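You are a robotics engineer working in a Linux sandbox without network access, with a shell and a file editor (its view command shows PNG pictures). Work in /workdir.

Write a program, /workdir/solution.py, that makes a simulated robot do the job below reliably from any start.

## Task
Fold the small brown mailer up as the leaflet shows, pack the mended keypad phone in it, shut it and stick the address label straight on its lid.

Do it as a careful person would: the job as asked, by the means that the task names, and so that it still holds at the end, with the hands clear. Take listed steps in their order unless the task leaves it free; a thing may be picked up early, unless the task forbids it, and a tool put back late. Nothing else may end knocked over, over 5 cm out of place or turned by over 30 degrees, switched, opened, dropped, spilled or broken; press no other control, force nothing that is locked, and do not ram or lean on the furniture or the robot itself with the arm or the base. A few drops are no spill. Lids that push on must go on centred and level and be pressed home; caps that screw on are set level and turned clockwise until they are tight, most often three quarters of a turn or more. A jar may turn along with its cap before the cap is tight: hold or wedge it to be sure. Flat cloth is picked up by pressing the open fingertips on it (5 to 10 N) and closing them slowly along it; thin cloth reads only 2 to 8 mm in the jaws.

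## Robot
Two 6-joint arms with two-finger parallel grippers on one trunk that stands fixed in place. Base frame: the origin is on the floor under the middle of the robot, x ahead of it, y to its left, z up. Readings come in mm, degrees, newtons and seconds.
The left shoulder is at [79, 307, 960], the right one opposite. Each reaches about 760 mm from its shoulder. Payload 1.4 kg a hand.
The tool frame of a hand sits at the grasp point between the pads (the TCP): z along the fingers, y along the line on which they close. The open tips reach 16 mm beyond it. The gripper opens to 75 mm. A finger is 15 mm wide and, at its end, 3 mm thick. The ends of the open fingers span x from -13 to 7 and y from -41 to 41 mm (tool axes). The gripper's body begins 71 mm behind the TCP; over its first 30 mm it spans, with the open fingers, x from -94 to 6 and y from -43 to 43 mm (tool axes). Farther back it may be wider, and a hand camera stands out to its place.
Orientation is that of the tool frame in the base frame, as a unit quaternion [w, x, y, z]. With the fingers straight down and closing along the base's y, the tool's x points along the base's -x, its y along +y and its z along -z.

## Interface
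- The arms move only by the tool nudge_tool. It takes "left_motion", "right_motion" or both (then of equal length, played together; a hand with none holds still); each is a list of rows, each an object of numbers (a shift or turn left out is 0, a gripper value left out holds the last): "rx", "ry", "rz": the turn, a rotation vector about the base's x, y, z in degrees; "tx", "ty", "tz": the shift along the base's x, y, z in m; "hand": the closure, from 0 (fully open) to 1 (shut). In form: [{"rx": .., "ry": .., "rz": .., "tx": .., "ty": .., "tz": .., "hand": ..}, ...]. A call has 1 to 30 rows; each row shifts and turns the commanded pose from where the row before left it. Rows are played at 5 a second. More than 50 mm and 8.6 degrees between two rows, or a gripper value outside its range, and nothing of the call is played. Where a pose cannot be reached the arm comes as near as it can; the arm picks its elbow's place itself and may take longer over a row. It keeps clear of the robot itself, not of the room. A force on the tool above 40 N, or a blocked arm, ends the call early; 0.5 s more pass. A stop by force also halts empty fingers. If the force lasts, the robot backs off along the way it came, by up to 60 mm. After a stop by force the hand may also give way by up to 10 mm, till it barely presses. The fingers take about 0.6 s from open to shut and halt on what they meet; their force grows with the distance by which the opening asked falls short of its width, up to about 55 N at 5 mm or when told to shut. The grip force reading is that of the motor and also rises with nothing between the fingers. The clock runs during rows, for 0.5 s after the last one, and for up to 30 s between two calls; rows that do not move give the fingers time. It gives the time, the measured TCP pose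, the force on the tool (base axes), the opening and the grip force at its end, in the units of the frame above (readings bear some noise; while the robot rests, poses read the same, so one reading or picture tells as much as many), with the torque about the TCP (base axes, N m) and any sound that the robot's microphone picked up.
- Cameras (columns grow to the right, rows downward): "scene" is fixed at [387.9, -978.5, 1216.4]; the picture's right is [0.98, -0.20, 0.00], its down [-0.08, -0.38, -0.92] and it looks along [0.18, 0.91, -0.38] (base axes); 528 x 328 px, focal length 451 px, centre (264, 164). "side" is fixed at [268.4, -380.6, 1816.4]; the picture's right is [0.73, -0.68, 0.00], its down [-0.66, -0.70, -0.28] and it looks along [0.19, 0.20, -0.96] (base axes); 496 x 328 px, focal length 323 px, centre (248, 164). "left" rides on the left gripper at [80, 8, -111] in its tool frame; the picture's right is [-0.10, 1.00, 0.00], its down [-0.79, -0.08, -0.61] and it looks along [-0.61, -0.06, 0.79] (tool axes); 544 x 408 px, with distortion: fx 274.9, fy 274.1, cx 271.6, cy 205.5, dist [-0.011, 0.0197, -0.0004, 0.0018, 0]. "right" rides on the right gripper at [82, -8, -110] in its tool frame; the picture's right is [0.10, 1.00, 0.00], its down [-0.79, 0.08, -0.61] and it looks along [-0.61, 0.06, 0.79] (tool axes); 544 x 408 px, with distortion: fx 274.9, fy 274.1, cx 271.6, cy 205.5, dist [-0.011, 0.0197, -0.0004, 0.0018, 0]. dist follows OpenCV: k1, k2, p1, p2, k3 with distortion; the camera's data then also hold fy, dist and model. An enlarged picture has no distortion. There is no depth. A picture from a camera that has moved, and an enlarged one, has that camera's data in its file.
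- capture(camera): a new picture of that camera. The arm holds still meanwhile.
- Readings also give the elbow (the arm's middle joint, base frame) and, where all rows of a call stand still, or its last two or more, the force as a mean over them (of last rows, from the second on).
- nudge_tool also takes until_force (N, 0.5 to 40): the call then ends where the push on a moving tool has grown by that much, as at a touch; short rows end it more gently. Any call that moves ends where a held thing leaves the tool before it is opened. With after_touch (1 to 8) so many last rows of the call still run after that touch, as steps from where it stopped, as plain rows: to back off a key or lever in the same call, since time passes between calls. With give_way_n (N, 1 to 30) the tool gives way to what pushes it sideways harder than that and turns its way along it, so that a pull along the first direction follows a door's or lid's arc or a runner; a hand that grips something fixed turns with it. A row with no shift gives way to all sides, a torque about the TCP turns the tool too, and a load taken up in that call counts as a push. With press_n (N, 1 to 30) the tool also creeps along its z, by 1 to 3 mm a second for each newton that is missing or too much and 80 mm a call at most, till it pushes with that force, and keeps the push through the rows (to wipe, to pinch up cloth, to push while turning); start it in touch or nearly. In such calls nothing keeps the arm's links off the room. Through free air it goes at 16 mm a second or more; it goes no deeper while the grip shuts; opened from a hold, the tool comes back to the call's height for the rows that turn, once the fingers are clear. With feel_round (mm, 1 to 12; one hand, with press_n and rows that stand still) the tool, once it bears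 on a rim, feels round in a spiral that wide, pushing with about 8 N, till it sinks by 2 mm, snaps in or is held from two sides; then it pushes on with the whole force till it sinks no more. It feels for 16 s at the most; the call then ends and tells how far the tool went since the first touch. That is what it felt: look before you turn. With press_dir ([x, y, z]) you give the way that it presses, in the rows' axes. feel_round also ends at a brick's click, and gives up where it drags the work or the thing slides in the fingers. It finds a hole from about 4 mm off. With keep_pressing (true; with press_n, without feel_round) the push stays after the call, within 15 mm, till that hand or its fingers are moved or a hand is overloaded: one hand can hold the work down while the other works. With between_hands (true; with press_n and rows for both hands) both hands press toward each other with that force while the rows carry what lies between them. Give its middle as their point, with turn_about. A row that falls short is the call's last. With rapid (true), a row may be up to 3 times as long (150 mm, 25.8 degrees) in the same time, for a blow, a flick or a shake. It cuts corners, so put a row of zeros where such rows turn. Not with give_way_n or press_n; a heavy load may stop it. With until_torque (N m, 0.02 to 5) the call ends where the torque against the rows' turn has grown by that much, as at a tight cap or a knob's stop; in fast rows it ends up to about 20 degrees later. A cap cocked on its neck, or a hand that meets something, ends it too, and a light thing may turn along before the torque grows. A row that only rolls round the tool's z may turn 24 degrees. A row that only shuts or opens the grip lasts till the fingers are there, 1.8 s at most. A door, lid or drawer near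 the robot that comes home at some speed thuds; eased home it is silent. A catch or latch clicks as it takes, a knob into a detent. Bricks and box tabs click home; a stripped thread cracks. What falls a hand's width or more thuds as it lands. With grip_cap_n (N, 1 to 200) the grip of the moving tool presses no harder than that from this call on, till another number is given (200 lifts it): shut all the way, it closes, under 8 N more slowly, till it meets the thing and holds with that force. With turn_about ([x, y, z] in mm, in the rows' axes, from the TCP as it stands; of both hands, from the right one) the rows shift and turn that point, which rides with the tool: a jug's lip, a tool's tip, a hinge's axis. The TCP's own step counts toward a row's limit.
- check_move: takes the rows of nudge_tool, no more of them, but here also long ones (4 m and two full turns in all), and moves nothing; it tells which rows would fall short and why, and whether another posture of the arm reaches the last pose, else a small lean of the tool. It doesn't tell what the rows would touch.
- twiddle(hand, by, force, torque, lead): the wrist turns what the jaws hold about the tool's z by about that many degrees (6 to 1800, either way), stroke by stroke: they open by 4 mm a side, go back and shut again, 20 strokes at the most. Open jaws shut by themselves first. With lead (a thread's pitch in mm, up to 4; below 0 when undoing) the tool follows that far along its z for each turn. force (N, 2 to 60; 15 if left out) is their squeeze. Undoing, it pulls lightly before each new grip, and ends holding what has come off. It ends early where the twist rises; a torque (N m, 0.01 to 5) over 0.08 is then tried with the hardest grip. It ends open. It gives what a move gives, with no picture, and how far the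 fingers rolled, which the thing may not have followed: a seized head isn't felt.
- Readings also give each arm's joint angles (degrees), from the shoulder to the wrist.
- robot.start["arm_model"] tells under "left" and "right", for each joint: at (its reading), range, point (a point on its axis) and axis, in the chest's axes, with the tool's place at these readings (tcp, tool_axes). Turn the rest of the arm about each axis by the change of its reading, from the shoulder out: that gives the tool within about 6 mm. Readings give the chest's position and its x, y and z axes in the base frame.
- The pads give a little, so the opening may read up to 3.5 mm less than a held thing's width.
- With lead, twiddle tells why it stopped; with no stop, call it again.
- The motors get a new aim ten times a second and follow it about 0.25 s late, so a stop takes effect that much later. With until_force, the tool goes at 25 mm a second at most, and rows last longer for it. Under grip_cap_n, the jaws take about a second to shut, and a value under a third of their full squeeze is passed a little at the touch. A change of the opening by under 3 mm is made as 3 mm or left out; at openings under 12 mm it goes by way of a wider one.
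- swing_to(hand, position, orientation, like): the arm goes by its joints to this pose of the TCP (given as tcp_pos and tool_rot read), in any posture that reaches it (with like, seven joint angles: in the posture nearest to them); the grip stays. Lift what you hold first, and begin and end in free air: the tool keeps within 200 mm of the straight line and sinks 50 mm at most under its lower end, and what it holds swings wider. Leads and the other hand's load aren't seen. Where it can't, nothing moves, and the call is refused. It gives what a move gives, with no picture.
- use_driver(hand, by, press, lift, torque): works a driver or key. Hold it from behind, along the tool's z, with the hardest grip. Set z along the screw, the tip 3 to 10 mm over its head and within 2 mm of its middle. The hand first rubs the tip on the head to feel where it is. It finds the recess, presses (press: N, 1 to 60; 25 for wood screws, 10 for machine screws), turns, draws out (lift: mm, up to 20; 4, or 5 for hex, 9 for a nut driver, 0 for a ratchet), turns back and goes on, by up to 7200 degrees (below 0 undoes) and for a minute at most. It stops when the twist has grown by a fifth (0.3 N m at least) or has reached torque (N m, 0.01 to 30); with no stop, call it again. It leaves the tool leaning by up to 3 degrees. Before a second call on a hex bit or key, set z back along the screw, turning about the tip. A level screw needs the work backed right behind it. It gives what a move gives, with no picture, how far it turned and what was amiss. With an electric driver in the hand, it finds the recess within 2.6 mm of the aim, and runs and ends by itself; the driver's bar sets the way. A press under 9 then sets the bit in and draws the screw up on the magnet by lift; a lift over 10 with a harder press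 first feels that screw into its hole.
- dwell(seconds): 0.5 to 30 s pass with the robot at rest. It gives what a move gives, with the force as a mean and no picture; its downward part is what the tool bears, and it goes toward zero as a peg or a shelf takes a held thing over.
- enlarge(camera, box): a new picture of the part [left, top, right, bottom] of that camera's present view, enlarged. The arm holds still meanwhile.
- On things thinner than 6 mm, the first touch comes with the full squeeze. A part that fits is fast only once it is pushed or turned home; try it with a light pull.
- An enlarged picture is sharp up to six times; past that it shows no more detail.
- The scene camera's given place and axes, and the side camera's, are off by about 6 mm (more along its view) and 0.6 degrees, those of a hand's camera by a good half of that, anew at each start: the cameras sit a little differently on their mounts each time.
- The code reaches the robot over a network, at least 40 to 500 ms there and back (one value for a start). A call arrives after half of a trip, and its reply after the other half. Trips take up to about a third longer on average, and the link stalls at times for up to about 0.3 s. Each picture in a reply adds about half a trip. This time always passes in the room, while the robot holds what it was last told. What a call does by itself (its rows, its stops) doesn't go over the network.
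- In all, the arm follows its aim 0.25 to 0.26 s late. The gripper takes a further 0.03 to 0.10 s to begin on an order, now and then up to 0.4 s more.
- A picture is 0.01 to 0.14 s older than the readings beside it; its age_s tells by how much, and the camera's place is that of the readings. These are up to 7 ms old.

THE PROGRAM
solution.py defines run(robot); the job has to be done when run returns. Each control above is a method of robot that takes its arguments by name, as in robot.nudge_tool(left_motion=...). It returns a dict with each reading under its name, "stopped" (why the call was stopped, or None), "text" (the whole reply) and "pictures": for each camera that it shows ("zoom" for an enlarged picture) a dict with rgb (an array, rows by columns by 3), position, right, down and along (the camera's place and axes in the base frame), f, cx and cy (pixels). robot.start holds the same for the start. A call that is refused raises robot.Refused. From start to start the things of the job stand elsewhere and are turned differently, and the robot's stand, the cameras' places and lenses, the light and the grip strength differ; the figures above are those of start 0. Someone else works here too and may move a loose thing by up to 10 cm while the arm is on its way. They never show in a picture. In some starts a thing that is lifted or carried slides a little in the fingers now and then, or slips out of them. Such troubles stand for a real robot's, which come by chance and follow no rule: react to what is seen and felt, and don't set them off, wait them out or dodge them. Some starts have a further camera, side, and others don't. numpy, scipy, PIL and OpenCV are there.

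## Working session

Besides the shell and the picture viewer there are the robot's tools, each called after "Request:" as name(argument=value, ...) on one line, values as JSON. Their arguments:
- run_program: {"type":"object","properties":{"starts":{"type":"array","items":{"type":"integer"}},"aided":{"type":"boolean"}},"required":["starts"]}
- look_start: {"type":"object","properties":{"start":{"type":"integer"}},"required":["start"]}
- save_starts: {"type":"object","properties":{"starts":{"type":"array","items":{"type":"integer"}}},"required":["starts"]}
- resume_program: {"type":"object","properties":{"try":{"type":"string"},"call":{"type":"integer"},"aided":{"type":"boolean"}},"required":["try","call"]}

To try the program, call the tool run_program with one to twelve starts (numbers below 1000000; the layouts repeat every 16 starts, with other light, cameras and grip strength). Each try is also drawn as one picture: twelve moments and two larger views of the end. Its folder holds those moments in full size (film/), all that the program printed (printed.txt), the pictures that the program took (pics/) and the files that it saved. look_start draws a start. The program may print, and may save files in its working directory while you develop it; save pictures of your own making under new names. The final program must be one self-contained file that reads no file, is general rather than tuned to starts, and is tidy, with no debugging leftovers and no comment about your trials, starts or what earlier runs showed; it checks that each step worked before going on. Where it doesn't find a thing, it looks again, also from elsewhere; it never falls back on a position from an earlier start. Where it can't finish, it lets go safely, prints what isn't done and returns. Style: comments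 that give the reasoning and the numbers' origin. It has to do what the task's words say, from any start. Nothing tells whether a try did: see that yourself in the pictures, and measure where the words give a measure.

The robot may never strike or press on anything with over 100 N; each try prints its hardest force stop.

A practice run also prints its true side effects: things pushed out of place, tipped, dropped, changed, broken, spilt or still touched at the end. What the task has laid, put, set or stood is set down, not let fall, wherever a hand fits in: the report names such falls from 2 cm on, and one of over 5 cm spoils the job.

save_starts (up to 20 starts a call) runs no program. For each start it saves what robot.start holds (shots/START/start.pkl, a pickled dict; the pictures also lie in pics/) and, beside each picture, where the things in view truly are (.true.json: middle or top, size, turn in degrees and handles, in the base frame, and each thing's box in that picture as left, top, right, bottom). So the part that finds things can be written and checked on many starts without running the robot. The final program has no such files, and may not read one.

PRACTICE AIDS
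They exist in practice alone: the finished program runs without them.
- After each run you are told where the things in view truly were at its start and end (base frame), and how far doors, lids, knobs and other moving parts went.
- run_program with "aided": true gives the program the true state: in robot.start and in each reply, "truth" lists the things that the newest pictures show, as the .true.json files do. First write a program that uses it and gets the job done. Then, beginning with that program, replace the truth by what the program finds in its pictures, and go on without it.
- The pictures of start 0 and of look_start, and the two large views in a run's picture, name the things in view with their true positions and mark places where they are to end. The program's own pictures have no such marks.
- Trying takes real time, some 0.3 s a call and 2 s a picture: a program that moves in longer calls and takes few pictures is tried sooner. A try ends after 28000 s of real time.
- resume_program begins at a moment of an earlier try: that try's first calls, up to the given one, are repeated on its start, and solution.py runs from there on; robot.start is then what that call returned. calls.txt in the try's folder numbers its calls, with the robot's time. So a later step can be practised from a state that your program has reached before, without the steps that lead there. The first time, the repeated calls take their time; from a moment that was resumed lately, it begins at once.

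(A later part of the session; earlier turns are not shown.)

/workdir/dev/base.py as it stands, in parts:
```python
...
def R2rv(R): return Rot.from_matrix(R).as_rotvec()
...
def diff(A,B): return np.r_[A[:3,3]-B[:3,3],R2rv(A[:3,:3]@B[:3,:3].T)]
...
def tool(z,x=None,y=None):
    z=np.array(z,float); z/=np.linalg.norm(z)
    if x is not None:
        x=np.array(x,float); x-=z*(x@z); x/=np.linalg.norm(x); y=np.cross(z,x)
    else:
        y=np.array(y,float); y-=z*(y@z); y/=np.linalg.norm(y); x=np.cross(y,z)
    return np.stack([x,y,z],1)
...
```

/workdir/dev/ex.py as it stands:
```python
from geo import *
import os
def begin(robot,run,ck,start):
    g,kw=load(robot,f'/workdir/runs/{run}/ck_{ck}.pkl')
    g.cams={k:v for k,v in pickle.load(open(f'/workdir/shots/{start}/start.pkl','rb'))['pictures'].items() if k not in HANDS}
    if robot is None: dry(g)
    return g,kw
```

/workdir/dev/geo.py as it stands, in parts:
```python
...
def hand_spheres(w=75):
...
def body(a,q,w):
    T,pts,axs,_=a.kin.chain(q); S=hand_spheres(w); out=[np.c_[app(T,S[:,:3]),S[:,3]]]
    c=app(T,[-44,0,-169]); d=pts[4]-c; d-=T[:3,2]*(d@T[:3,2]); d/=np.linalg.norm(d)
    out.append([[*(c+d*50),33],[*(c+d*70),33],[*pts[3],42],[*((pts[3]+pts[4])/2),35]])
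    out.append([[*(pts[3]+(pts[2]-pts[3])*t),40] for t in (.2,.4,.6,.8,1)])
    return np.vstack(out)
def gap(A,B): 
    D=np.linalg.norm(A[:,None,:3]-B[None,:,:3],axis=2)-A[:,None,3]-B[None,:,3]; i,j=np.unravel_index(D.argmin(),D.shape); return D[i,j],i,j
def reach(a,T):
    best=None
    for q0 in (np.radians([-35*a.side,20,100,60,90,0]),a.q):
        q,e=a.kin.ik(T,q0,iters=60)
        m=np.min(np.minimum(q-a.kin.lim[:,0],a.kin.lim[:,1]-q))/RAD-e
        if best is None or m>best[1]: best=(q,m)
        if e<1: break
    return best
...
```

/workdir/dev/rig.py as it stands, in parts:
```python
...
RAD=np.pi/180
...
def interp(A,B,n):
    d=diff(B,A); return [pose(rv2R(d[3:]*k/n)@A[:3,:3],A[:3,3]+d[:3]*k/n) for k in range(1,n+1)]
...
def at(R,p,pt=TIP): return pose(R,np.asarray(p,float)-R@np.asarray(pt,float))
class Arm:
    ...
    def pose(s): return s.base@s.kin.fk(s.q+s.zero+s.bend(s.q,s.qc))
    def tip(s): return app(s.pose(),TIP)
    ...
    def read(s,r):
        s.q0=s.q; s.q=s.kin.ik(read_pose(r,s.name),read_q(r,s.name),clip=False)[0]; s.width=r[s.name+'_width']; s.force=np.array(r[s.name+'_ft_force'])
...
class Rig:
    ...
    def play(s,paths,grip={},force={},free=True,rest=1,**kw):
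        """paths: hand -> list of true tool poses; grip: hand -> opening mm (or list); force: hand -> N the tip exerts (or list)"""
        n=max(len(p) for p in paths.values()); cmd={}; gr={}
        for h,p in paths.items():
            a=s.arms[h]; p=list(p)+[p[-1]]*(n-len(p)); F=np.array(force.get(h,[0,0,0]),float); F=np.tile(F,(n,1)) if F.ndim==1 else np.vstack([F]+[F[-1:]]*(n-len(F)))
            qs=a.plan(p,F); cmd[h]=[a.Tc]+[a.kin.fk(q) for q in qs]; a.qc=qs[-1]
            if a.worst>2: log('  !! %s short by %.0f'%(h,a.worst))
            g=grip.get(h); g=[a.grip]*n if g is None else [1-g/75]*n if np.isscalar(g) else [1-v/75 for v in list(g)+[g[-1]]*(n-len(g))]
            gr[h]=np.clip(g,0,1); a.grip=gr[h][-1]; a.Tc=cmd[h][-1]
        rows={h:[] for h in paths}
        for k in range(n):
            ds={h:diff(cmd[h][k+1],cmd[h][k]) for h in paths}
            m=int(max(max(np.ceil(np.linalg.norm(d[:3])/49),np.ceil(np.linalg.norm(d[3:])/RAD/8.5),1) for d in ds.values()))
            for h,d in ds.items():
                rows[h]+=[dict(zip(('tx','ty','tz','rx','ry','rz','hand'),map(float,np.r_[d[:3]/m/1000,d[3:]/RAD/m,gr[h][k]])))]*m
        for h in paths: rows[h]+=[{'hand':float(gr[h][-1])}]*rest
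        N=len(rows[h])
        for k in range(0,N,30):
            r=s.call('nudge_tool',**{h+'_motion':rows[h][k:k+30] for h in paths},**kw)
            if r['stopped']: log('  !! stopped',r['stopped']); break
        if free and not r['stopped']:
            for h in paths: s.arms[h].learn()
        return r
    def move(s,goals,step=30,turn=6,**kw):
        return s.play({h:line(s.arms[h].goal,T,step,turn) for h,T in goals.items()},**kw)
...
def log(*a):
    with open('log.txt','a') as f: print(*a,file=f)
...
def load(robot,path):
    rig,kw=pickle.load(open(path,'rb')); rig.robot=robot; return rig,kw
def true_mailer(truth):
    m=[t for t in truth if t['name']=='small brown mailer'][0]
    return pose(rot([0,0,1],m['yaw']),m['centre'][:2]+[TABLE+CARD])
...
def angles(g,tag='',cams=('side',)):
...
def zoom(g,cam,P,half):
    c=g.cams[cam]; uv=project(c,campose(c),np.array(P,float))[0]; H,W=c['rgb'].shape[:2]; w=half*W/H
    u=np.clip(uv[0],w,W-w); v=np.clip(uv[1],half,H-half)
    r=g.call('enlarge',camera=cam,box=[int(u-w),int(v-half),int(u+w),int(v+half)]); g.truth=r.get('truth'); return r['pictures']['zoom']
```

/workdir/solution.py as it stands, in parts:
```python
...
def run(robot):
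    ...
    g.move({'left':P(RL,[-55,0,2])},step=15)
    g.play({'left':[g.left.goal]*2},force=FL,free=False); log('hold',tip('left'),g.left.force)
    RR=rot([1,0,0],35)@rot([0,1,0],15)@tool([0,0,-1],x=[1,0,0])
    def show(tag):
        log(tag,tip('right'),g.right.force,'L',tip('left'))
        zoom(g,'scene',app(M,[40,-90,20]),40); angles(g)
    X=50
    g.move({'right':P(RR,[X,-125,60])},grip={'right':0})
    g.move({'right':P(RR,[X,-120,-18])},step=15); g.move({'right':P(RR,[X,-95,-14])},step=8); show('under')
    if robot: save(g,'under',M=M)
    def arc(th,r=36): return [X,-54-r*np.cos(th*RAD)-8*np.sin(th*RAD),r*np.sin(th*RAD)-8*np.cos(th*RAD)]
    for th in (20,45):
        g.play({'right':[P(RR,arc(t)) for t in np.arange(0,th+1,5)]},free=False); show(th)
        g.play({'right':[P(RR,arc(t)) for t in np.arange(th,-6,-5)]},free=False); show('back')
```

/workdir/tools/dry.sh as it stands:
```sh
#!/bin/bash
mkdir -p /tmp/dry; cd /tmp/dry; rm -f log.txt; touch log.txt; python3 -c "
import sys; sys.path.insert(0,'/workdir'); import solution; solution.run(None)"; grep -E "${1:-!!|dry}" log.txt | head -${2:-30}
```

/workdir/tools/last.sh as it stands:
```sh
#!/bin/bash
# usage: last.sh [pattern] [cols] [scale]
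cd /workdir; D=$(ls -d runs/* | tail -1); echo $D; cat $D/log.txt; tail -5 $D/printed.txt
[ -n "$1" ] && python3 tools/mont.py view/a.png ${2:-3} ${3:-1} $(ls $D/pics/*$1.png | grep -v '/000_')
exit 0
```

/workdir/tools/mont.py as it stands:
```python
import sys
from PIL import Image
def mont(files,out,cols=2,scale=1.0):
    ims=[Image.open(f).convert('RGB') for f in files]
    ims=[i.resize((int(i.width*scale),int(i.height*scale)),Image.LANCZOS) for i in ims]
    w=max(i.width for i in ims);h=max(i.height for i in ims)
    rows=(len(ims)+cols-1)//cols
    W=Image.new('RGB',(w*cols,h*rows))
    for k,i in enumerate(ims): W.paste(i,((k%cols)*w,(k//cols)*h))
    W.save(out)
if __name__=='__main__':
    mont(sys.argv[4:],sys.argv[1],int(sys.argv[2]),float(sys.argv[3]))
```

View /workdir/view/a.png

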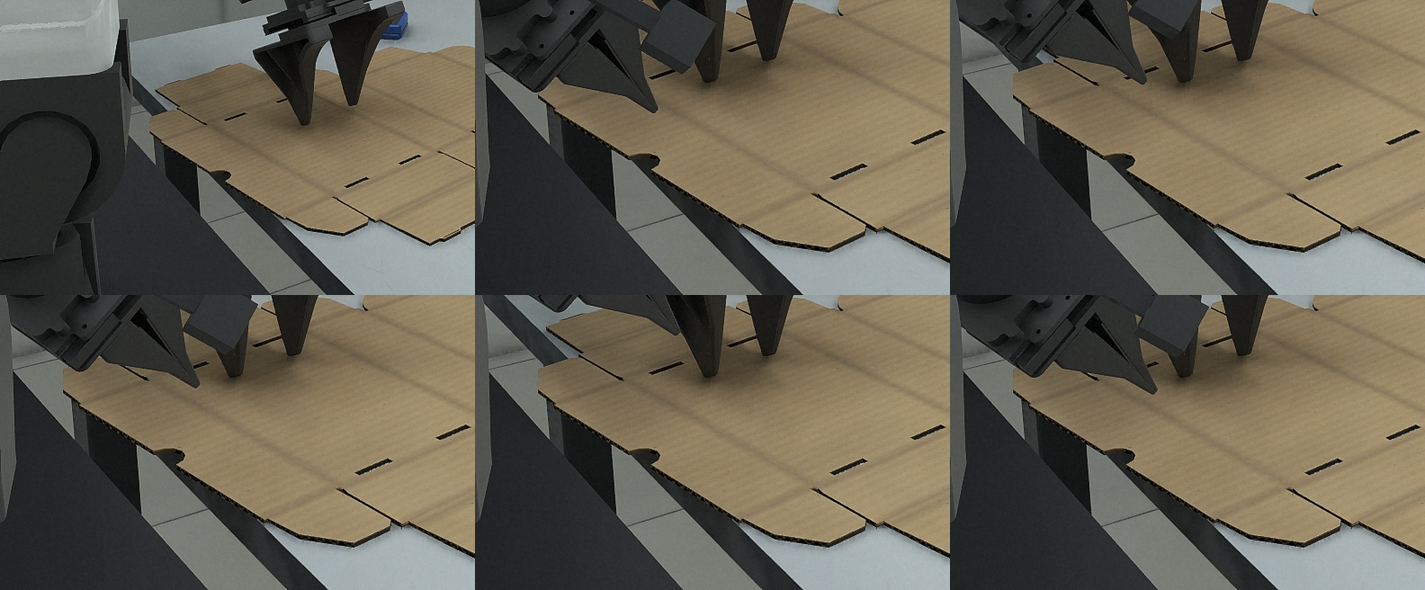

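```bash
cd /workdir; python3 - <<'E'
s=open('dev/rig.py').read()
s=s.replace("""            if r['stopped']: log('  !! stopped',r['stopped']); break""","""            note=[l for l in r.get('text','').split('\\n') if l and not l.startswith(('t:','left_','right_','chest'))]
            if note and not (len(note)==1 and len(note[0])<40): log('  note#%d'%s.calls,' | '.join(note)[:600])
            if r['stopped']: log('  !! stopped',r['stopped']); break""")
open('dev/rig.py','w').write(s)
s=open('solution.py').read()
s=s[:s.index("    if robot: save")]
s=s.replace("show('under')","log(g.last['text'])")
open('solution.py','w').write(s)
E
```

```text
(no output)
```

Request:
resume_program(try="006_start10", call=34)

```text
start 10: the program crashed; ended at 64 s after 9 calls; force stops 0; side effects: none; picture: runs/013_start10/film.png
truly, at the start (base frame, mm): small brown mailer middle [401.0, 29.0, 741.0], turned -82.0 degrees; mended keypad phone middle [525.0, 246.0, 748.0], turned -43.0 degrees; small brown mailer inside top [405.0, 29.0, 743.0], turned -82.0 degrees; address label middle [524.0, -251.0, 815.0], turned -97.0 degrees; small brown mailer left inner wall middle [376.0, 199.0, 741.0], turned to 0.0 degrees (shut 90.0, open 0.0); small brown mailer left wall top middle [380.0, 172.0, 741.0], turned to 0.0 degrees (shut 90.0, open 0.0); label feeder middle [562.0, -256.0, 777.0], turned -97.0 degrees; small brown mailer left front ear middle [309.0, 130.0, 741.0], turned to -0.0 degrees (shut 90.0, open 0.0); small brown mailer left outer wall middle [384.0, 145.0, 741.0], turned to 0.0 degrees (shut 90.0, open 0.0); small brown mailer right inner wall middle [425.0, -141.0, 741.0], turned to 0.0 degrees (shut 90.0, open 0.0); small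 brown mailer right front ear middle [341.0, -94.0, 741.0], turned to -0.0 degrees (shut 90.0, open 0.0); small brown mailer right wall top middle [421.0, -115.0, 741.0], turned to 0.0 degrees (shut 90.0, open 0.0); small brown mailer left back ear middle [461.0, 151.0, 741.0], turned to 0.0 degrees (shut 90.0, open 0.0)
truly, at the end (base frame, mm): small brown mailer middle [364.0, 23.0, 742.0], turned -81.0 degrees; mended keypad phone middle [525.0, 246.0, 748.0], turned -43.0 degrees; small brown mailer inside top [368.0, 23.0, 743.0], turned -81.0 degrees; address label middle [524.0, -251.0, 815.0], turned -97.0 degrees; small brown mailer left outer wall middle [345.0, 139.0, 742.0], turned to 0.0 degrees (shut 90.0, open 0.0); small brown mailer left front ear middle [270.0, 122.0, 742.0], turned to 0.0 degrees (shut 90.0, open 0.0); small brown mailer left wall top middle [340.0, 166.0, 742.0], turned to -0.0 degrees (shut 90.0, open 0.0); small brown mailer front wall middle [287.0, 10.0, 742.0], turned to 0.0 degrees (shut 90.0, open 0.0); small brown mailer left inner wall middle [336.0, 192.0, 742.0], turned to -0.0 degrees (shut 90.0, open 0.0); small brown mailer left back ear middle [421.0, 147.0, 742.0], turned to 0.0 degrees (shut 90.0, open 0.0); small brown mailer back wall middle [441.0, 36.0, 742.0], turned to 0.0 degrees (shut 90.0, open 0.0); small brown mailer left lid wing middle [502.0, 146.0, 742.0], turned to 0.0 degrees (shut 90.0, open 0.0); small brown mailer right outer wall middle [383.0, -93.0, 742.0], turned to 0.0 degrees (shut 90.0, open 0.0); small brown mailer right front ear middle [307.0, -101.0, 742.0], turned to 0.0 degrees (shut 90.0, open 0.0); small brown mailer lid middle [516.0, 48.0, 742.0], turned to 0.0 degrees (shut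 90.0, open 0.0); small brown mailer right back ear middle [458.0, -76.0, 742.0], turned to 0.0 degrees (shut 90.0, open 0.0)
truly, parts that move: small brown mailer left inner wall turns from 90 (shut) to 0 (open) degrees: 0 at the start, 0 to 0 on the way, -0 at the end; small brown mailer left wall top turns from 90 (shut) to 0 (open) degrees: 0 at the start, 0 to 0 on the way, -0 at the end; small brown mailer left front ear turns from 90 (shut) to 0 (open) degrees: -0 at the start, -0 to -0 on the way, 0 at the end; small brown mailer left outer wall turns from 90 (shut) to 0 (open) degrees: 0 at the start, 0 to 0 on the way, 0 at the end; small brown mailer right inner wall turns from 90 (shut) to 0 (open) degrees: 0 at the start, 0 to 0 on the way, 0 at the end; small brown mailer right front ear turns from 90 (shut) to 0 (open) degrees: -0 at the start, -0 to -0 on the way, 0 at the end; small brown mailer right wall top turns from 90 (shut) to 0 (open) degrees: 0 at the start, 0 to 0 on the way, 0 at the end; small brown mailer left back ear turns from 90 (shut) to 0 (open) degrees: 0 at the start, 0 to 0 on the way, 0 at the end
Traceback (most recent call last):
  File "solution.py", line 18, in run
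    M=true_mailer(g.truth); Tc,med,n=fit_cam(c,inv(M)@g.left.pose()@g.left.mount); M2=g.left.pose()@g.left.mount@inv(Tc); log(med,n,pd(diff(M2,M)))
  File "/workdir/dev/rig.py", line 158, in true_mailer
    m=[t for t in truth if t['name']=='small brown mailer'][0]
                  ^^^^^
TypeError: 'NoneType' object is not iterable
```

```bash
cd /workdir; tools/last.sh
```

```text
runs/013_start10
  note#35 left joints allow a turn about the tool's z of: [60.0, -180.0]
  note#36 left joints allow a turn about the tool's z of: [60.0, -170.0]
  note#37 left joints allow a turn about the tool's z of: [60.0, -170.0]
hold [-22.   38.5   2.1] [-3.8  4.  10.3]
  note#38 left joints allow a turn about the tool's z of: [70.0, -170.0]
drag [-22.7  -5.8   4.4] [ 6.  -0.4  5.2]
   [ #40] None  | seen 0
  note#41 left joints allow a turn about the tool's z of: [70.0, -170.0]
  note#42 left joints allow a turn about the tool's z of: [70.0, -170.0]
    M=true_mailer(g.truth); Tc,med,n=fit_cam(c,inv(M)@g.left.pose()@g.left.mount); M2=g.left.pose()@g.left.mount@inv(Tc); log(med,n,pd(diff(M2,M)))
  File "/workdir/dev/rig.py", line 158, in true_mailer
    m=[t for t in truth if t['name']=='small brown mailer'][0]
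                  ^^^^^
TypeError: 'NoneType' object is not iterable
```

```bash
cd /workdir; sed -i "s/if l and not l.startswith(('t:','left_','right_','chest'))/if l and not l.startswith(('t:','left_','right_','chest')) and 'joints allow' not in l/" dev/rig.py
```

```text
(no output)
```

Request:
resume_program(try="012_start10", call=34, aided=true)

```text
start 10: the program ran to its end; ended at 74 s after 15 calls; force stops 0; side effects: post box is still touched; picture: runs/014_start10/film.png
truly, at the start (base frame, mm): small brown mailer middle [401.0, 29.0, 741.0], turned -82.0 degrees; mended keypad phone middle [525.0, 246.0, 748.0], turned -43.0 degrees; small brown mailer inside top [405.0, 29.0, 743.0], turned -82.0 degrees; address label middle [524.0, -251.0, 815.0], turned -97.0 degrees; small brown mailer left inner wall middle [376.0, 199.0, 741.0], turned to 0.0 degrees (shut 90.0, open 0.0); small brown mailer left wall top middle [380.0, 172.0, 741.0], turned to 0.0 degrees (shut 90.0, open 0.0); label feeder middle [562.0, -256.0, 777.0], turned -97.0 degrees; small brown mailer left front ear middle [309.0, 130.0, 741.0], turned to -0.0 degrees (shut 90.0, open 0.0); small brown mailer left outer wall middle [384.0, 145.0, 741.0], turned to 0.0 degrees (shut 90.0, open 0.0); small brown mailer right inner wall middle [425.0, -141.0, 741.0], turned to 0.0 degrees (shut 90.0, open 0.0); small brown mailer right front ear middle [341.0, -94.0, 741.0], turned to -0.0 degrees (shut 90.0, open 0.0); small brown mailer right wall top middle [421.0, -115.0, 741.0], turned to 0.0 degrees (shut 90.0, open 0.0); small brown mailer left back ear middle [461.0, 151.0, 741.0], turned to 0.0 degrees (shut 90.0, open 0.0)
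truly, at the end (base frame, mm): small brown mailer middle [364.0, 23.0, 741.0], turned -81.0 degrees; mended keypad phone middle [525.0, 246.0, 748.0], turned -43.0 degrees; small brown mailer inside top [368.0, 23.0, 743.0], turned -81.0 degrees; address label middle [524.0, -251.0, 815.0], turned -97.0 degrees; small brown mailer left outer wall middle [345.0, 139.0, 742.0], turned to 0.0 degrees (shut 90.0, open 0.0); small brown mailer left wall top middle [340.0, 166.0, 742.0], turned to -0.0 degrees (shut 90.0, open 0.0); small brown mailer left back ear middle [421.0, 147.0, 742.0], turned to 0.0 degrees (shut 90.0, open 0.0); small brown mailer left front ear middle [270.0, 122.0, 742.0], turned to 0.0 degrees (shut 90.0, open 0.0); small brown mailer back wall middle [441.0, 36.0, 741.0], turned to -0.0 degrees (shut 90.0, open 0.0); small brown mailer front wall middle [287.0, 10.0, 742.0], turned to 0.0 degrees (shut 90.0, open 0.0); small brown mailer right front ear middle [307.0, -102.0, 742.0], turned to 0.0 degrees (shut 90.0, open 0.0); small brown mailer left inner wall middle [336.0, 192.0, 742.0], turned to -0.0 degrees (shut 90.0, open 0.0); small brown mailer left lid wing middle [502.0, 146.0, 742.0], turned to 0.0 degrees (shut 90.0, open 0.0); small brown mailer right outer wall middle [383.0, -93.0, 742.0], turned to 0.0 degrees (shut 90.0, open 0.0); small brown mailer lid middle [516.0, 48.0, 742.0], turned to 0.0 degrees (shut 90.0, open 0.0); small brown mailer right wall top middle [388.0, -120.0, 742.0], turned to -0.0 degrees (shut 90.0, open 0.0)
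truly, parts that move: small brown mailer left inner wall turns from 90 (shut) to 0 (open) degrees: 0 at the start, 0 to 0 on the way, -0 at the end; small brown mailer left wall top turns from 90 (shut) to 0 (open) degrees: 0 at the start, 0 to 0 on the way, -0 at the end; small brown mailer left front ear turns from 90 (shut) to 0 (open) degrees: -0 at the start, -0 to -0 on the way, 0 at the end; small brown mailer left outer wall turns from 90 (shut) to 0 (open) degrees: 0 at the start, 0 to 0 on the way, 0 at the end; small brown mailer right inner wall turns from 90 (shut) to 0 (open) degrees: 0 at the start, 0 to 0 on the way, 0 at the end; small brown mailer right front ear turns from 90 (shut) to 0 (open) degrees: -0 at the start, -0 to -0 on the way, 0 at the end; small brown mailer right wall top turns from 90 (shut) to 0 (open) degrees: 0 at the start, 0 to 0 on the way, -0 at the end; small brown mailer left back ear turns from 90 (shut) to 0 (open) degrees: 0 at the start, 0 to 0 on the way, 0 at the end
```

```bash
cd /workdir; tools/last.sh; grep -o '"[a-z_]*"' start0/pics/000_scene.json | sort -u | tr '\n' ' '; python3 -c "
import pickle; s=pickle.load(open('shots/10/start.pkl','rb')); print(s.keys()); print(s['arm_model']['left'].keys())"
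```

```text
runs/014_start10
hold [-22.   38.5   2.1] [-3.8  4.  10.3]
drag [-22.7  -5.8   4.4] [ 6.  -0.4  5.2]
   [ #40] ([366.0, 23.0, 741.0], -81.0, 0)  | seen 12
0.1053201604249286 169 [ 1.6 -0.9 -0.1 -0.1 -0.2  0.5]
hold [-54.5   1.1   1.8] [ 0.9  0.7 10.5]
  note#48 right hand out of reach, approached as far as the arm can: row 1 (row 1: the arm would meet the robot's body; short by 12.0 mm and 1.0 degrees)
  note#49 right hand out of reach, approached as far as the arm can: row 1 (row 1: the arm would meet the robot's body; short by 8.0 mm and 1.0 degrees)
t: 74.4
left_tcp_pos: [357.8, 77.7, 758.0]
left_tool_rot: [0.164, 0.647, 0.732, -0.135]
left_ft_force: [1.3, -0.2, 11.8]
left_ft_torque: [0.01, 0.13, -0.09]
left_width: 40.0
left_grip_force: 0.1
left_joint angles: [33.6, 31.6, 0.0, 119.9, 11.2, 72.2, -46.6]
left_elbow: [192.0, 212.0, 1185.0]
right_tcp_pos: [241.5, -48.0, 810.7]
right_tool_rot: [-0.317, 0.727, -0.604, 0.075]
right_ft_force: [-1.5, 1.3, 1.9]
right_ft_torque: [-0.01, 0.07, -0.02]
right_width: 0.0
right_grip_force: 35.8
right_joint angles: [69.1, 8.8, 0.0, 149.6, -11.8, 109.1, -37.3]
right_elbow: [80.9, -244.1, 1221.1]
right hand out of reach, approached as far as the arm can: row 1 (row 1: the arm would meet the robot's body; short by 8.0 mm and 1.0 degrees)
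right joints allow a turn about the tool's z of: [20.0, 0.0]
chest position: [-0.3, 0.0, 960.1]
chest axes: [[1.0, 0.0, 0.0001], [0.0, 1.0, 0.0], [-0.0001, 0.0, 1.0]]
"age_s" "along" "cx" "cy" "down" "f" "position" "right" dict_keys(['stopped', 'text', 't', 'left_tcp_pos', 'left_tool_rot', 'left_ft_force', 'left_ft_torque', 'left_width', 'left_grip_force', 'left_joint angles', 'left_elbow', 'right_tcp_pos', 'right_tool_rot', 'right_ft_force', 'right_ft_torque', 'right_width', 'right_grip_force', 'right_joint angles', 'right_elbow', 'chest position', 'chest axes', 'pictures', 'arm_model'])
dict_keys(['at', 'range', 'point', 'axis', 'slides', 'tcp', 'tool_axes'])
```

```bash
cd /workdir; cat > solution.py <<'E'
import sys; sys.path.insert(0,'/workdir/dev')
from ex import *
import re
def rows(A,path):
    out=[]
    for B in path:
        d=diff(B,A); A=B; out.append(dict(zip(('tx','ty','tz','rx','ry','rz'),map(float,np.r_[d[:3]/1000,d[3:]/RAD]))))
    return out
def run(robot):
    g=Rig(robot); data=[]
    def probe(tag,h,T0,dirn,n=26,step=8):
        a=g.arms[h]; path=interp(a.Tc,T0,3)+[pose(T0[:3,:3],T0[:3,3]+np.array(dirn)*step*k) for k in range(1,n+1)]
        r=robot.check_move(**{h+'_motion':rows(a.Tc,path)})
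        t=' | '.join(l for l in r['text'].split('\n') if not l.startswith(('t:','left_','right_','chest')))
        data.append((tag,h,path,t,{k:(x.q.copy(),x.width) for k,x in g.arms.items()})); 
        if len(data)<3: log(r.keys(),t)
        else: log(tag,t[:170])
    for y in (-300,-150,0):
        for z in (760,850,920):
            probe(('down',y,z),'right',pose(tool([0,0,-1],x=[0,-1,0]),[330,y,z]),[-1,0,0],step=10)
    for t in (20,40,60):
        probe(('tilt',t),'right',pose(rot([0,1,0],-t)@tool([0,0,-1],x=[0,-1,0]),[450,-100,760]),[-1,0,0],step=10)
    probe('cam','right',pose(DOWN,[400,-100,760]),[-1,0,0],step=10)
    g.move({'left':pose(tool([0,0,-1],x=[-1,0,0]),[400,40,860])},grip={'left':0,'right':0})
    probe('hh','right',pose(DOWN,[400,-200,860]),[0,1,0])
    probe('hh2','right',pose(tool([0,.5,-1],x=[-1,0,0]),[400,-160,860]),[0,1,0])
    probe('hh3','right',pose(tool([0,.5,-1],x=[0,-1,0]),[400,-160,860]),[0,1,0])
    probe('hh4','right',pose(tool([0,1,-1],x=[0,-1,0]),[400,-160,860]),[0,1,0])
    pickle.dump(data,open('probe.pkl','wb'))
E
sed -i "s/grip={'left':0,'right':0})/grip={'left':0})/" solution.py
```

```text
(no output)
```

Request:
run_program(starts=[10], aided=true)

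```text
start 10: the program ran to its end; ended at 6 s after 18 calls; force stops 0; side effects: none; picture: runs/015_start10/film.png
truly, at the start (base frame, mm): small brown mailer middle [401.0, 29.0, 741.0], turned -82.0 degrees; mended keypad phone middle [525.0, 246.0, 748.0], turned -43.0 degrees; small brown mailer inside top [405.0, 29.0, 743.0], turned -82.0 degrees; address label middle [524.0, -251.0, 815.0], turned -97.0 degrees; small brown mailer left inner wall middle [376.0, 199.0, 741.0], turned to 0.0 degrees (shut 90.0, open 0.0); small brown mailer left wall top middle [380.0, 172.0, 741.0], turned to 0.0 degrees (shut 90.0, open 0.0); label feeder middle [562.0, -256.0, 777.0], turned -97.0 degrees; small brown mailer left front ear middle [309.0, 130.0, 741.0], turned to -0.0 degrees (shut 90.0, open 0.0); small brown mailer left outer wall middle [384.0, 145.0, 741.0], turned to 0.0 degrees (shut 90.0, open 0.0); small brown mailer right inner wall middle [425.0, -141.0, 741.0], turned to 0.0 degrees (shut 90.0, open 0.0); small brown mailer right front ear middle [341.0, -94.0, 741.0], turned to -0.0 degrees (shut 90.0, open 0.0); small brown mailer right wall top middle [421.0, -115.0, 741.0], turned to 0.0 degrees (shut 90.0, open 0.0); small brown mailer left back ear middle [461.0, 151.0, 741.0], turned to 0.0 degrees (shut 90.0, open 0.0)
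truly, at the end (base frame, mm): small brown mailer middle [401.0, 29.0, 741.0], turned -82.0 degrees; mended keypad phone middle [525.0, 246.0, 748.0], turned -43.0 degrees; small brown mailer inside top [405.0, 29.0, 743.0], turned -82.0 degrees; address label middle [524.0, -251.0, 815.0], turned -97.0 degrees; small brown mailer front wall middle [324.0, 18.0, 741.0], turned to 0.0 degrees (shut 90.0, open 0.0); small brown mailer back wall middle [478.0, 40.0, 741.0], turned to -0.0 degrees (shut 90.0, open 0.0); small brown mailer left outer wall middle [384.0, 145.0, 741.0], turned to 0.0 degrees (shut 90.0, open 0.0); small brown mailer left front ear middle [309.0, 130.0, 741.0], turned to -0.0 degrees (shut 90.0, open 0.0); small brown mailer right outer wall middle [417.0, -88.0, 741.0], turned to 0.0 degrees (shut 90.0, open 0.0); small brown mailer left back ear middle [461.0, 151.0, 741.0], turned to 0.0 degrees (shut 90.0, open 0.0); small brown mailer left wall top middle [380.0, 172.0, 741.0], turned to 0.0 degrees (shut 90.0, open 0.0); small brown mailer right front ear middle [341.0, -94.0, 741.0], turned to -0.0 degrees (shut 90.0, open 0.0); small brown mailer right back ear middle [493.0, -73.0, 741.0], turned to 0.0 degrees (shut 90.0, open 0.0); small brown mailer right wall top middle [421.0, -115.0, 741.0], turned to 0.0 degrees (shut 90.0, open 0.0); small brown mailer lid middle [554.0, 50.0, 741.0], turned to -0.0 degrees (shut 90.0, open 0.0); small brown mailer left inner wall middle [376.0, 199.0, 741.0], turned to 0.0 degrees (shut 90.0, open 0.0)
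truly, parts that move: small brown mailer left inner wall turns from 90 (shut) to 0 (open) degrees: 0 at the start, 0 to 0 on the way, 0 at the end; small brown mailer left wall top turns from 90 (shut) to 0 (open) degrees: 0 at the start, 0 to 0 on the way, 0 at the end; small brown mailer left front ear turns from 90 (shut) to 0 (open) degrees: -0 at the start, -0 to -0 on the way, -0 at the end; small brown mailer left outer wall turns from 90 (shut) to 0 (open) degrees: 0 at the start, 0 to 0 on the way, 0 at the end; small brown mailer right inner wall turns from 90 (shut) to 0 (open) degrees: 0 at the start, 0 to 0 on the way, 0 at the end; small brown mailer right front ear turns from 90 (shut) to 0 (open) degrees: -0 at the start, -0 to -0 on the way, -0 at the end; small brown mailer right wall top turns from 90 (shut) to 0 (open) degrees: 0 at the start, 0 to 0 on the way, 0 at the end; small brown mailer left back ear turns from 90 (shut) to 0 (open) degrees: 0 at the start, 0 to 0 on the way, 0 at the end
```

```bash
cd /workdir; tools/last.sh | cut -c1-900
```

```text
runs/015_start10
dict_keys(['stopped', 'text', 'right hand would fall short', 'truth', 'pictures']) right hand would fall short: row 14, 15, 16, 17, 18, 19, 20, 21, 22, 23, 24, 25, 26, 27, 28, 29 (row 14: the arm would meet the robot's body; short by 8.0 mm and 0.0 degrees; no clear posture reaches the last pose from here)
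dict_keys(['stopped', 'text', 'right hand would fall short', 'truth', 'pictures']) right hand would fall short: row 16, 17, 18, 19, 20, 21, 22, 23, 24, 25, 26, 27, 28, 29 (row 16: the arm would meet the robot's body; short by 9.0 mm and 0.0 degrees; no clear posture reaches the last pose from here)
('down', -300, 920) right hand would fall short: row 18, 19, 20, 21, 22, 23, 24, 25, 26, 27, 28, 29 (row 18: the arm would meet the robot's body; short by 7.0 mm and 0.0 degrees; no clear po
('down', -150, 760) right hand would fall short: row 14, 15, 16, 17, 18, 19, 20, 21, 22, 23, 24, 25, 26, 27, 28, 29 (row 14: the arm would meet the robot's body; short by 8.0 mm and 0.0 degr
('down', -150, 850) right hand would fall short: row 16, 17, 18, 19, 20, 21, 22, 23, 24, 25, 26, 27, 28, 29 (row 16: the arm would meet the robot's body; short by 9.0 mm and 0.0 degrees; no 
('down', -150, 920) every row is in reach
('down', 0, 760) right hand would fall short: row 14, 15, 16, 17, 18, 19, 20, 21, 22, 23, 24, 25, 26, 27, 28, 29 (row 14: the arm would meet the robot's body; short by 8.0 mm and 0.0 degr
('down', 0, 850) right hand would fall short: row 16, 17, 18, 19, 20, 21, 22, 23, 24, 25, 26, 27, 28, 29 (row 16: the arm would meet the robot's body; short by 9.0 mm and 0.0 degrees; no 
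('down', 0, 920) every row is in reach
('tilt', 20) right hand would fall short: row 24, 25, 26, 27, 28, 29 (row 24: the arm would meet the robot's body; short by 7.0 mm and 0.0 degrees; no clear posture reaches the last p
('tilt', 40) right hand would fall short: row 20, 21, 22, 23, 24, 25, 26, 27, 28, 29 (row 20: the arm would meet the robot's body; short by 4.0 mm and 0.0 degrees; no clear posture re
('tilt', 60) right hand would fall short: row 13, 14, 15, 16, 17, 18, 19, 20, 21, 22, 23, 24, 25, 26, 27, 28, 29 (row 13: the arm would meet the robot's body; short by 11.0 mm and 0.0
cam right hand would fall short: row 27, 28, 29 (row 27: the arm would meet the robot's body; short by 11.0 mm and 0.0 degrees; no clear posture reaches the last pose from he
hh right hand would fall short: row 16, 17, 18, 19, 20, 21, 22, 23, 24, 25, 26, 27, 28, 29 (row 16: the arm would meet the other arm; short by 10.0 mm and 0.0 degrees; no cl
hh2 right hand would fall short: row 20, 21, 22, 23, 24, 25, 26, 27, 28, 29 (row 20: the arm would meet the other arm; short by 7.0 mm and 0.0 degrees; no clear posture reach
hh3 right hand would fall short: row 18, 19, 20, 21, 22, 23, 24, 25, 26, 27, 28, 29 (row 18: the arm would meet the other arm; short by 10.0 mm and 0.0 degrees; no clear post
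hh4 right hand would fall short: row 24, 25, 26, 27, 28, 29 (row 24: the arm would meet the other arm; short by 3.0 mm and 0.0 degrees; no clear posture reaches the last pose
```

```bash
cd /workdir; cat > /tmp/a.py <<'E'
import sys,re; sys.path.insert(0,'/workdir/dev')
from geo import *
st=pickle.load(open('shots/10/start.pkl','rb')); A={h:Arm(h,st) for h in HANDS}
for tag,h,path,t,S in pickle.load(open('runs/015_start10/probe.pkl','rb')):
    m=re.search(r'\(row (\d+): (.*?); short by ([\d.]+)',t)
    if not m: continue
    k=int(m[1])-1; T=path[k].copy(); d=path[k][:3,3]-path[k-1][:3,3]; T[:3,3]-=d/np.linalg.norm(d)*float(m[3])
    a=A[h]; q=reach(a,T)[0]; B=body(a,q,75)
    if 'other' in m[2]:
        L=body(A['left'],*S['left']); d,i,j=gap(B,L); nc=len(hand_spheres())
        keep=np.ones(len(B),bool); keep[nc-5:nc]=0
        print(tag,T[:3,3],round(d),i,j,nc,'nocam',gap(B[keep],L[keep]))
    else:
        o=[]
        for z0 in (830,850,870,890):
            dz=np.maximum(B[:,2]-z0,0); ok=dz<B[:,3]+5; x=B[ok,0]-np.sqrt((B[ok,3]+5)**2-dz[ok]**2); o.append(x.min() if ok.any() else -1)
        print(tag,T[:3,3],np.array(o))
E
python3 /tmp/a.py
```

```text
('down', -300, 760) [ 228. -300.  760.] [166.3 166.3 166.3 166.3]
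('down', -300, 850) [ 209. -300.  850.] [166.3 159.7 155.9 151.1]
('down', -300, 920) [ 187. -300.  920.] [-1 -1 -1 -1]
('down', -150, 760) [ 228. -150.  760.] [166.3 166.3 166.3 166.3]
('down', -150, 850) [ 209. -150.  850.] [166.3 159.7 155.9 151.1]
('down', 0, 760) [228.   0. 760.] [166.3 166.3 166.3 166.3]
('down', 0, 850) [209.   0. 850.] [166.3 159.7 155.9 151.1]
('tilt', 20) [ 247. -100.  760.] [165.1 165.1 165.1 162.6]
('tilt', 40) [ 284. -100.  760.] [180.2 163.8 147.4 131. ]
('tilt', 60) [ 361. -100.  760.] [172.7 164.9 151.1 143.1]
cam [ 171. -100.  760.] [159.  159.   55.8  54. ]
hh [ 400. -106.  860.] 8 84 84 83 nocam (np.float64(8.155313872024593), np.int64(79), np.int64(79))
hh2 [400. -31. 860.] -7 56 62 83 nocam (np.float64(-6.944032955276967), np.int64(56), np.int64(62))
hh3 [400. -50. 860.] -7 28 62 83 nocam (np.float64(-6.652631795555983), np.int64(28), np.int64(62))
hh4 [400.   5. 860.] -17 27 62 83 nocam (np.float64(-17.126539912628484), np.int64(27), np.int64(62))
```

```bash
cd /workdir; cat >> dev/geo.py <<'E'
def body_gap(B):
    return np.min(np.hypot(np.maximum(B[:,0]-170,0),np.maximum(B[:,2]-852,0))-B[:,3])
def quality(a,Ts,w=75,other=None):
    m=99
    for T in Ts:
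        q,e=reach(a,T); B=body(a,q,w); m=min(m,e,body_gap(B))
        if other is not None: m=min(m,gap(B,other)[0]-8)
        if m<-5: break
    return m
E
cat > solution.py <<'E'
import sys; sys.path.insert(0,'/workdir/dev')
from ex import *
def run(robot):
    g,kw=begin(robot,'006_start10','cal',10); M=kw['M']
    def pinch(h,edge,out,squeeze,press,tilts,lean=None):
        nonlocal M
        a=g.arms[h]; out=np.array([*out,0.]); E=M@pose(np.stack([np.cross(-out,[0,0,1]),-out,[0,0,1]],1),[*edge,0])  # y inward
        def RR(t): return rot([1,0,0],t)@rot([0,1,0],lean)@tool([0,0,-1],x=[flip,0,0])
        best=[]
        for flip in (1,-1):
            for lean in (-25,-15,0,15,25): best.append((min(25,quality(a,[E@at(RR(t),[0,35,0]) for t in (3,tilts[-1])]))-abs(lean)*.3,flip,lean))
        sc,flip,lean=max(best); log('pinch',h,edge,max(best))
        sg=np.sign(RR(0)[1,1]); inner=lambda w:np.array([0,sg*w/2,16]); tip=lambda pt:app(inv(E)@a.pose(),pt)
        def show(tag,z=True):
            w=a.width; log(tag,'inner',tip(inner(w)),'outer',tip(inner(-w)),'w',w,a.force,g.last[h+'_grip_force'],R2rv((inv(E)@a.pose())[:3,:3]@RR(0).T)/RAD)
            if z: zoom(g,'scene',app(E,[0,20,15]),35); angles(g)
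        F=lambda n,share=1:{h:[0,0,-n,*inner(70*share)]}
        g.move({h:E@at(RR(2.5),[0,70,70],inner(75))},grip={h:75},grip_cap_n=200)
        g.move({h:E@at(RR(2.5),[0,70,5],inner(75))},step=12)
        g.move({h:E@at(RR(2.5),[0,70,0],inner(75))},step=4,free=False,force=F(8,.3)); show('down',0)
        g.play({h:[a.goal]*4},grip={h:0},free=False,force=F(8,.3),grip_cap_n=6); show('closed',0)
        g.play({h:[a.goal]*1},free=False,force=F(press,.7),rest=0)
        g.play({h:[a.goal]*2},free=False,force=F(press,.7),grip_cap_n=squeeze); show('squeezed',0)
        w=a.width; p=tip(inner(w)); p[2]=0
        for t in tilts:
            g.move({h:E@at(RR(t),p,inner(w+t*.1))},turn=4,free=False,force=F(press)); show('tilt %d'%t)
            if a.width<w-12+t*.3: break
        g.play({h:[a.goal]*2},grip={h:75},free=False)
        g.move({h:pose(a.goal[:3,:3],a.goal[:3,3]+[0,0,90]+E[:3,1]*-15)},free=False); show('off')
        if robot: M=true_mailer(g.truth)@pose(None,[0,0,0])
    pinch('right',(140,-72),(1,0),8,14,(-8,-18,-30))
    pinch('right',(194.3,0),(1,0),14,22,(-8,-18,-30))
    pinch('right',(35,-102),(0,-1),20,26,(-8,-18,-28))
E
tools/dry.sh 'pinch|!!|dry'
```

```text
pinch right (140, -72) (np.float64(22.232644954292446), -1, 0)
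pinch right (194.3, 0) (20.5, -1, -15)
pinch right (35, -102) (17.5, 1, 25)
```

Request:
resume_program(try="006_start10", call=34, aided=true)

```text
start 10: the program ran to its end; ended at 114 s after 54 calls; force stops 0; side effects: none; picture: runs/016_start10/film.png
truly, at the start (base frame, mm): small brown mailer middle [401.0, 29.0, 741.0], turned -82.0 degrees; mended keypad phone middle [525.0, 246.0, 748.0], turned -43.0 degrees; small brown mailer inside top [405.0, 29.0, 743.0], turned -82.0 degrees; address label middle [524.0, -251.0, 815.0], turned -97.0 degrees; small brown mailer left inner wall middle [376.0, 199.0, 741.0], turned to 0.0 degrees (shut 90.0, open 0.0); small brown mailer left wall top middle [380.0, 172.0, 741.0], turned to 0.0 degrees (shut 90.0, open 0.0); label feeder middle [562.0, -256.0, 777.0], turned -97.0 degrees; small brown mailer left front ear middle [309.0, 130.0, 741.0], turned to -0.0 degrees (shut 90.0, open 0.0); small brown mailer left outer wall middle [384.0, 145.0, 741.0], turned to 0.0 degrees (shut 90.0, open 0.0); small brown mailer right inner wall middle [425.0, -141.0, 741.0], turned to 0.0 degrees (shut 90.0, open 0.0); small brown mailer right front ear middle [341.0, -94.0, 741.0], turned to -0.0 degrees (shut 90.0, open 0.0); small brown mailer right wall top middle [421.0, -115.0, 741.0], turned to 0.0 degrees (shut 90.0, open 0.0); small brown mailer left back ear middle [461.0, 151.0, 741.0], turned to 0.0 degrees (shut 90.0, open 0.0)
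truly, at the end (base frame, mm): small brown mailer middle [409.0, 39.0, 742.0], turned -82.0 degrees; mended keypad phone middle [525.0, 246.0, 748.0], turned -43.0 degrees; small brown mailer inside top [413.0, 39.0, 743.0], turned -82.0 degrees; address label middle [524.0, -251.0, 815.0], turned -97.0 degrees; small brown mailer front wall middle [332.0, 28.0, 745.0], turned to 7.7 degrees (shut 90.0, open 0.0); small brown mailer right front ear middle [349.0, -84.0, 746.0], turned to 4.7 degrees (shut 90.0, open 0.0); small brown mailer right outer wall middle [425.0, -78.0, 742.0], turned to 0.0 degrees (shut 90.0, open 0.0); small brown mailer right wall top middle [429.0, -105.0, 742.0], turned to 0.4 degrees (shut 90.0, open 0.0); small brown mailer right inner wall middle [433.0, -131.0, 746.0], turned to 9.3 degrees (shut 90.0, open 0.0); small brown mailer left front ear middle [317.0, 140.0, 745.0], turned to 0.0 degrees (shut 90.0, open 0.0); small brown mailer back wall middle [486.0, 50.0, 742.0], turned to -0.0 degrees (shut 90.0, open 0.0); small brown mailer right back ear middle [501.0, -63.0, 742.0], turned to 0.0 degrees (shut 90.0, open 0.0); small brown mailer left outer wall middle [392.0, 155.0, 742.0], turned to 0.0 degrees (shut 90.0, open 0.0); small brown mailer left wall top middle [389.0, 182.0, 742.0], turned to 0.0 degrees (shut 90.0, open 0.0); small brown mailer left back ear middle [469.0, 161.0, 742.0], turned to 0.0 degrees (shut 90.0, open 0.0); small brown mailer left inner wall middle [385.0, 209.0, 742.0], turned to 0.0 degrees (shut 90.0, open 0.0)
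truly, parts that move: small brown mailer left inner wall turns from 90 (shut) to 0 (open) degrees: 0 at the start, 0 to 0 on the way, 0 at the end; small brown mailer left wall top turns from 90 (shut) to 0 (open) degrees: 0 at the start, 0 to 0 on the way, 0 at the end; small brown mailer left front ear turns from 90 (shut) to 0 (open) degrees: -0 at the start, -0 to -0 on the way, 0 at the end; small brown mailer left outer wall turns from 90 (shut) to 0 (open) degrees: 0 at the start, 0 to 0 on the way, 0 at the end; small brown mailer right inner wall turns from 90 (shut) to 0 (open) degrees: 0 at the start, -0.1 to 29.2 on the way, 9.3 at the end; small brown mailer right front ear turns from 90 (shut) to 0 (open) degrees: -0 at the start, -0 to 13.2 on the way, 4.7 at the end; small brown mailer right wall top turns from 90 (shut) to 0 (open) degrees: 0 at the start, 0 to 13.2 on the way, 0.4 at the end; small brown mailer left back ear turns from 90 (shut) to 0 (open) degrees: 0 at the start, 0 to 0 on the way, 0 at the end
```

```bash
cd /workdir; tools/last.sh zoom 4 0.75
```

```text
runs/016_start10
pinch right (140, -72) (np.float64(22.232644954292446), -1, 0)
down inner [-0.  69.  -0.1] outer [-0.1 -5.8 -2.7] w 74.8 [-0.9  2.2 12.8] 0.1 [ 2.   0.  -0.1]
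closed inner [-0.3 67.7  0.7] outer [-0.2 -2.3 -2. ] w 70.0 [3.1 2.8 6.3] 3.8 [2.2 0.  0.1]
squeezed inner [-0.6 65.4 -0.7] outer [-0.4 -1.8 -3.2] w 67.3 [-3.8 -3.1 16.2] 7.0 [2.1 0.  0.2]
tilt -8 inner [-0.2 63.6 -0.3] outer [-0.1  0.1  8.7] w 64.1 [-3.1 -3.2 14.7] 6.6 [-8.1  0.5  0.1]
   [ #43] ([401.0, 28.0, 742.0], -82.0, 0) Rfear=13 | seen 12
tilt -18 inner [ 1.9 55.1  0.6] outer [ 1.7 31.3  8. ] w 24.9 [-1.5  1.  11.9] 0.2 [-17.3  -0.7  -0.3]
   [ #46] ([402.0, 23.0, 742.0], -81.0, 0) Rfear=4 | seen 12
off inner [-0.6 57.7 88.5] outer [  0.  -13.6 111.8] w 75.0 [-1.2  0.3 -2.1] 0.1 [-18.1  -0.2   0.5]
   [ #50] ([401.0, 24.0, 742.0], -82.0, 0) Rfear=4 | seen 11
pinch right (194.3, 0) (np.float64(20.722794884001473), -1, 0)
down inner [-0.6 69.2 -0.3] outer [ 0.2 -5.7 -2.9] w 74.9 [ 1.7  0.  12.3] 0.0 [ 2.  -0.2  0.6]
closed inner [-0.3 63.8 -0.4] outer [-0.2 -0.9 -3. ] w 64.8 [-3.3 -2.5 10. ] 5.6 [2.3 0.1 0.1]
squeezed inner [ 0.5 62.5 -1.1] outer [ 0.7 -1.9 -3.4] w 64.4 [ 1.2  0.1 17.5] 13.3 [ 2.1 -0.1  0.2]
tilt -8 inner [ 0.  62.4 -1.9] outer [ 0.1 -0.8  6.8] w 63.8 [-3.7 -2.1 22.1] 10.7 [-7.8  0.2  0.1]
   [ #59] ([401.0, 23.0, 742.0], -82.0, 0) Rfear=4 Rin=6 Rtop=6 | seen 11
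tilt -18 inner [ 0.2 63.2 -1.6] outer [ 0.3  4.2 17.5] w 62.1 [-3.7 -2.5 22.9] 9.2 [-17.9   0.2   0. ]
   [ #62] ([401.0, 23.0, 742.0], -82.0, 0) Rfear=4 Rin=13 Rtop=13 | seen 11
tilt -30 inner [-0.5 59.4 -1.3] outer [-0.2 13.7 25.9] w 53.2 [-0.9 -1.2 21.7] 5.7 [-30.8  -0.1   0.4]
   [ #65] ([401.0, 25.0, 742.0], -82.0, 0) Rfear=4 Rin=28 Rtop=10 | seen 11
off inner [ 1.  58.2 86.5] outer [  1.5  -7.  123.7] w 75.0 [-0.1  0.8 -3.1] 0.0 [-29.7  -0.2   0.4]
   [ #69] ([401.0, 38.0, 742.0], -83.0, 0) Rfear=4 Rin=9 | seen 11
pinch right (35, -102) (17.5, 1, 25)
down inner [ 2.1 67.8  1.5] outer [ 2.1 -7.  -1.1] w 74.9 [-2.3 -4.6 12. ] 0.0 [ 2.  -0.3 -0. ]
closed inner [ 2.8 64.   1.5] outer [ 2.3 -1.  -0.9] w 65.1 [-4.  -4.1 11.9] 5.2 [ 2.1 -0.5 -0.5]
squeezed inner [ 5.6 55.3 -2.4] outer [ 5.6 -5.4 -3.4] w 60.7 [-1.5  0.4 21.7] 15.4 [ 0.9 -1.1  0. ]
tilt -8 inner [ 6.5 51.3 -5.5] outer [ 6.5 -5.6  2.3] w 57.5 [-3.3  0.3 24.6] 15.8 [-7.8 -1.5  0.1]
   [ #78] ([399.0, 37.0, 741.0], -83.0, 0) Rfear=4 Rin=9 fwall=11 | seen 12
tilt -18 inner [ 3.7 44.6 -1.1] outer [ 4.   1.4 13.3] w 45.5 [-1.9  0.3 25.9] 16.1 [-18.5  -0.7   0.4]
   [ #81] ([399.0, 37.0, 741.0], -83.0, 0) Rfear=4 Rin=9 fwall=20 | seen 12
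tilt -28 inner [ 2.  47.1 -0.3] outer [ 2.3  8.1 20.1] w 44.0 [-2.7  0.8 25.4] 19.6 [-27.7  -0.6   0.6]
   [ #84] ([399.0, 37.0, 741.0], -83.0, 0) Rfear=4 Rin=9 fwall=30 | seen 12
off inner [ 6.3 47.7 88.2] outer [  5.9 -18.7 123.1] w 75.0 [ 0.  -1.3 -3. ] 0.0 [-27.8   0.3  -0.4]
   [ #88] ([409.0, 39.0, 742.0], -82.0, 0) Rfear=4 Rin=9 fwall=7 | seen 12
```

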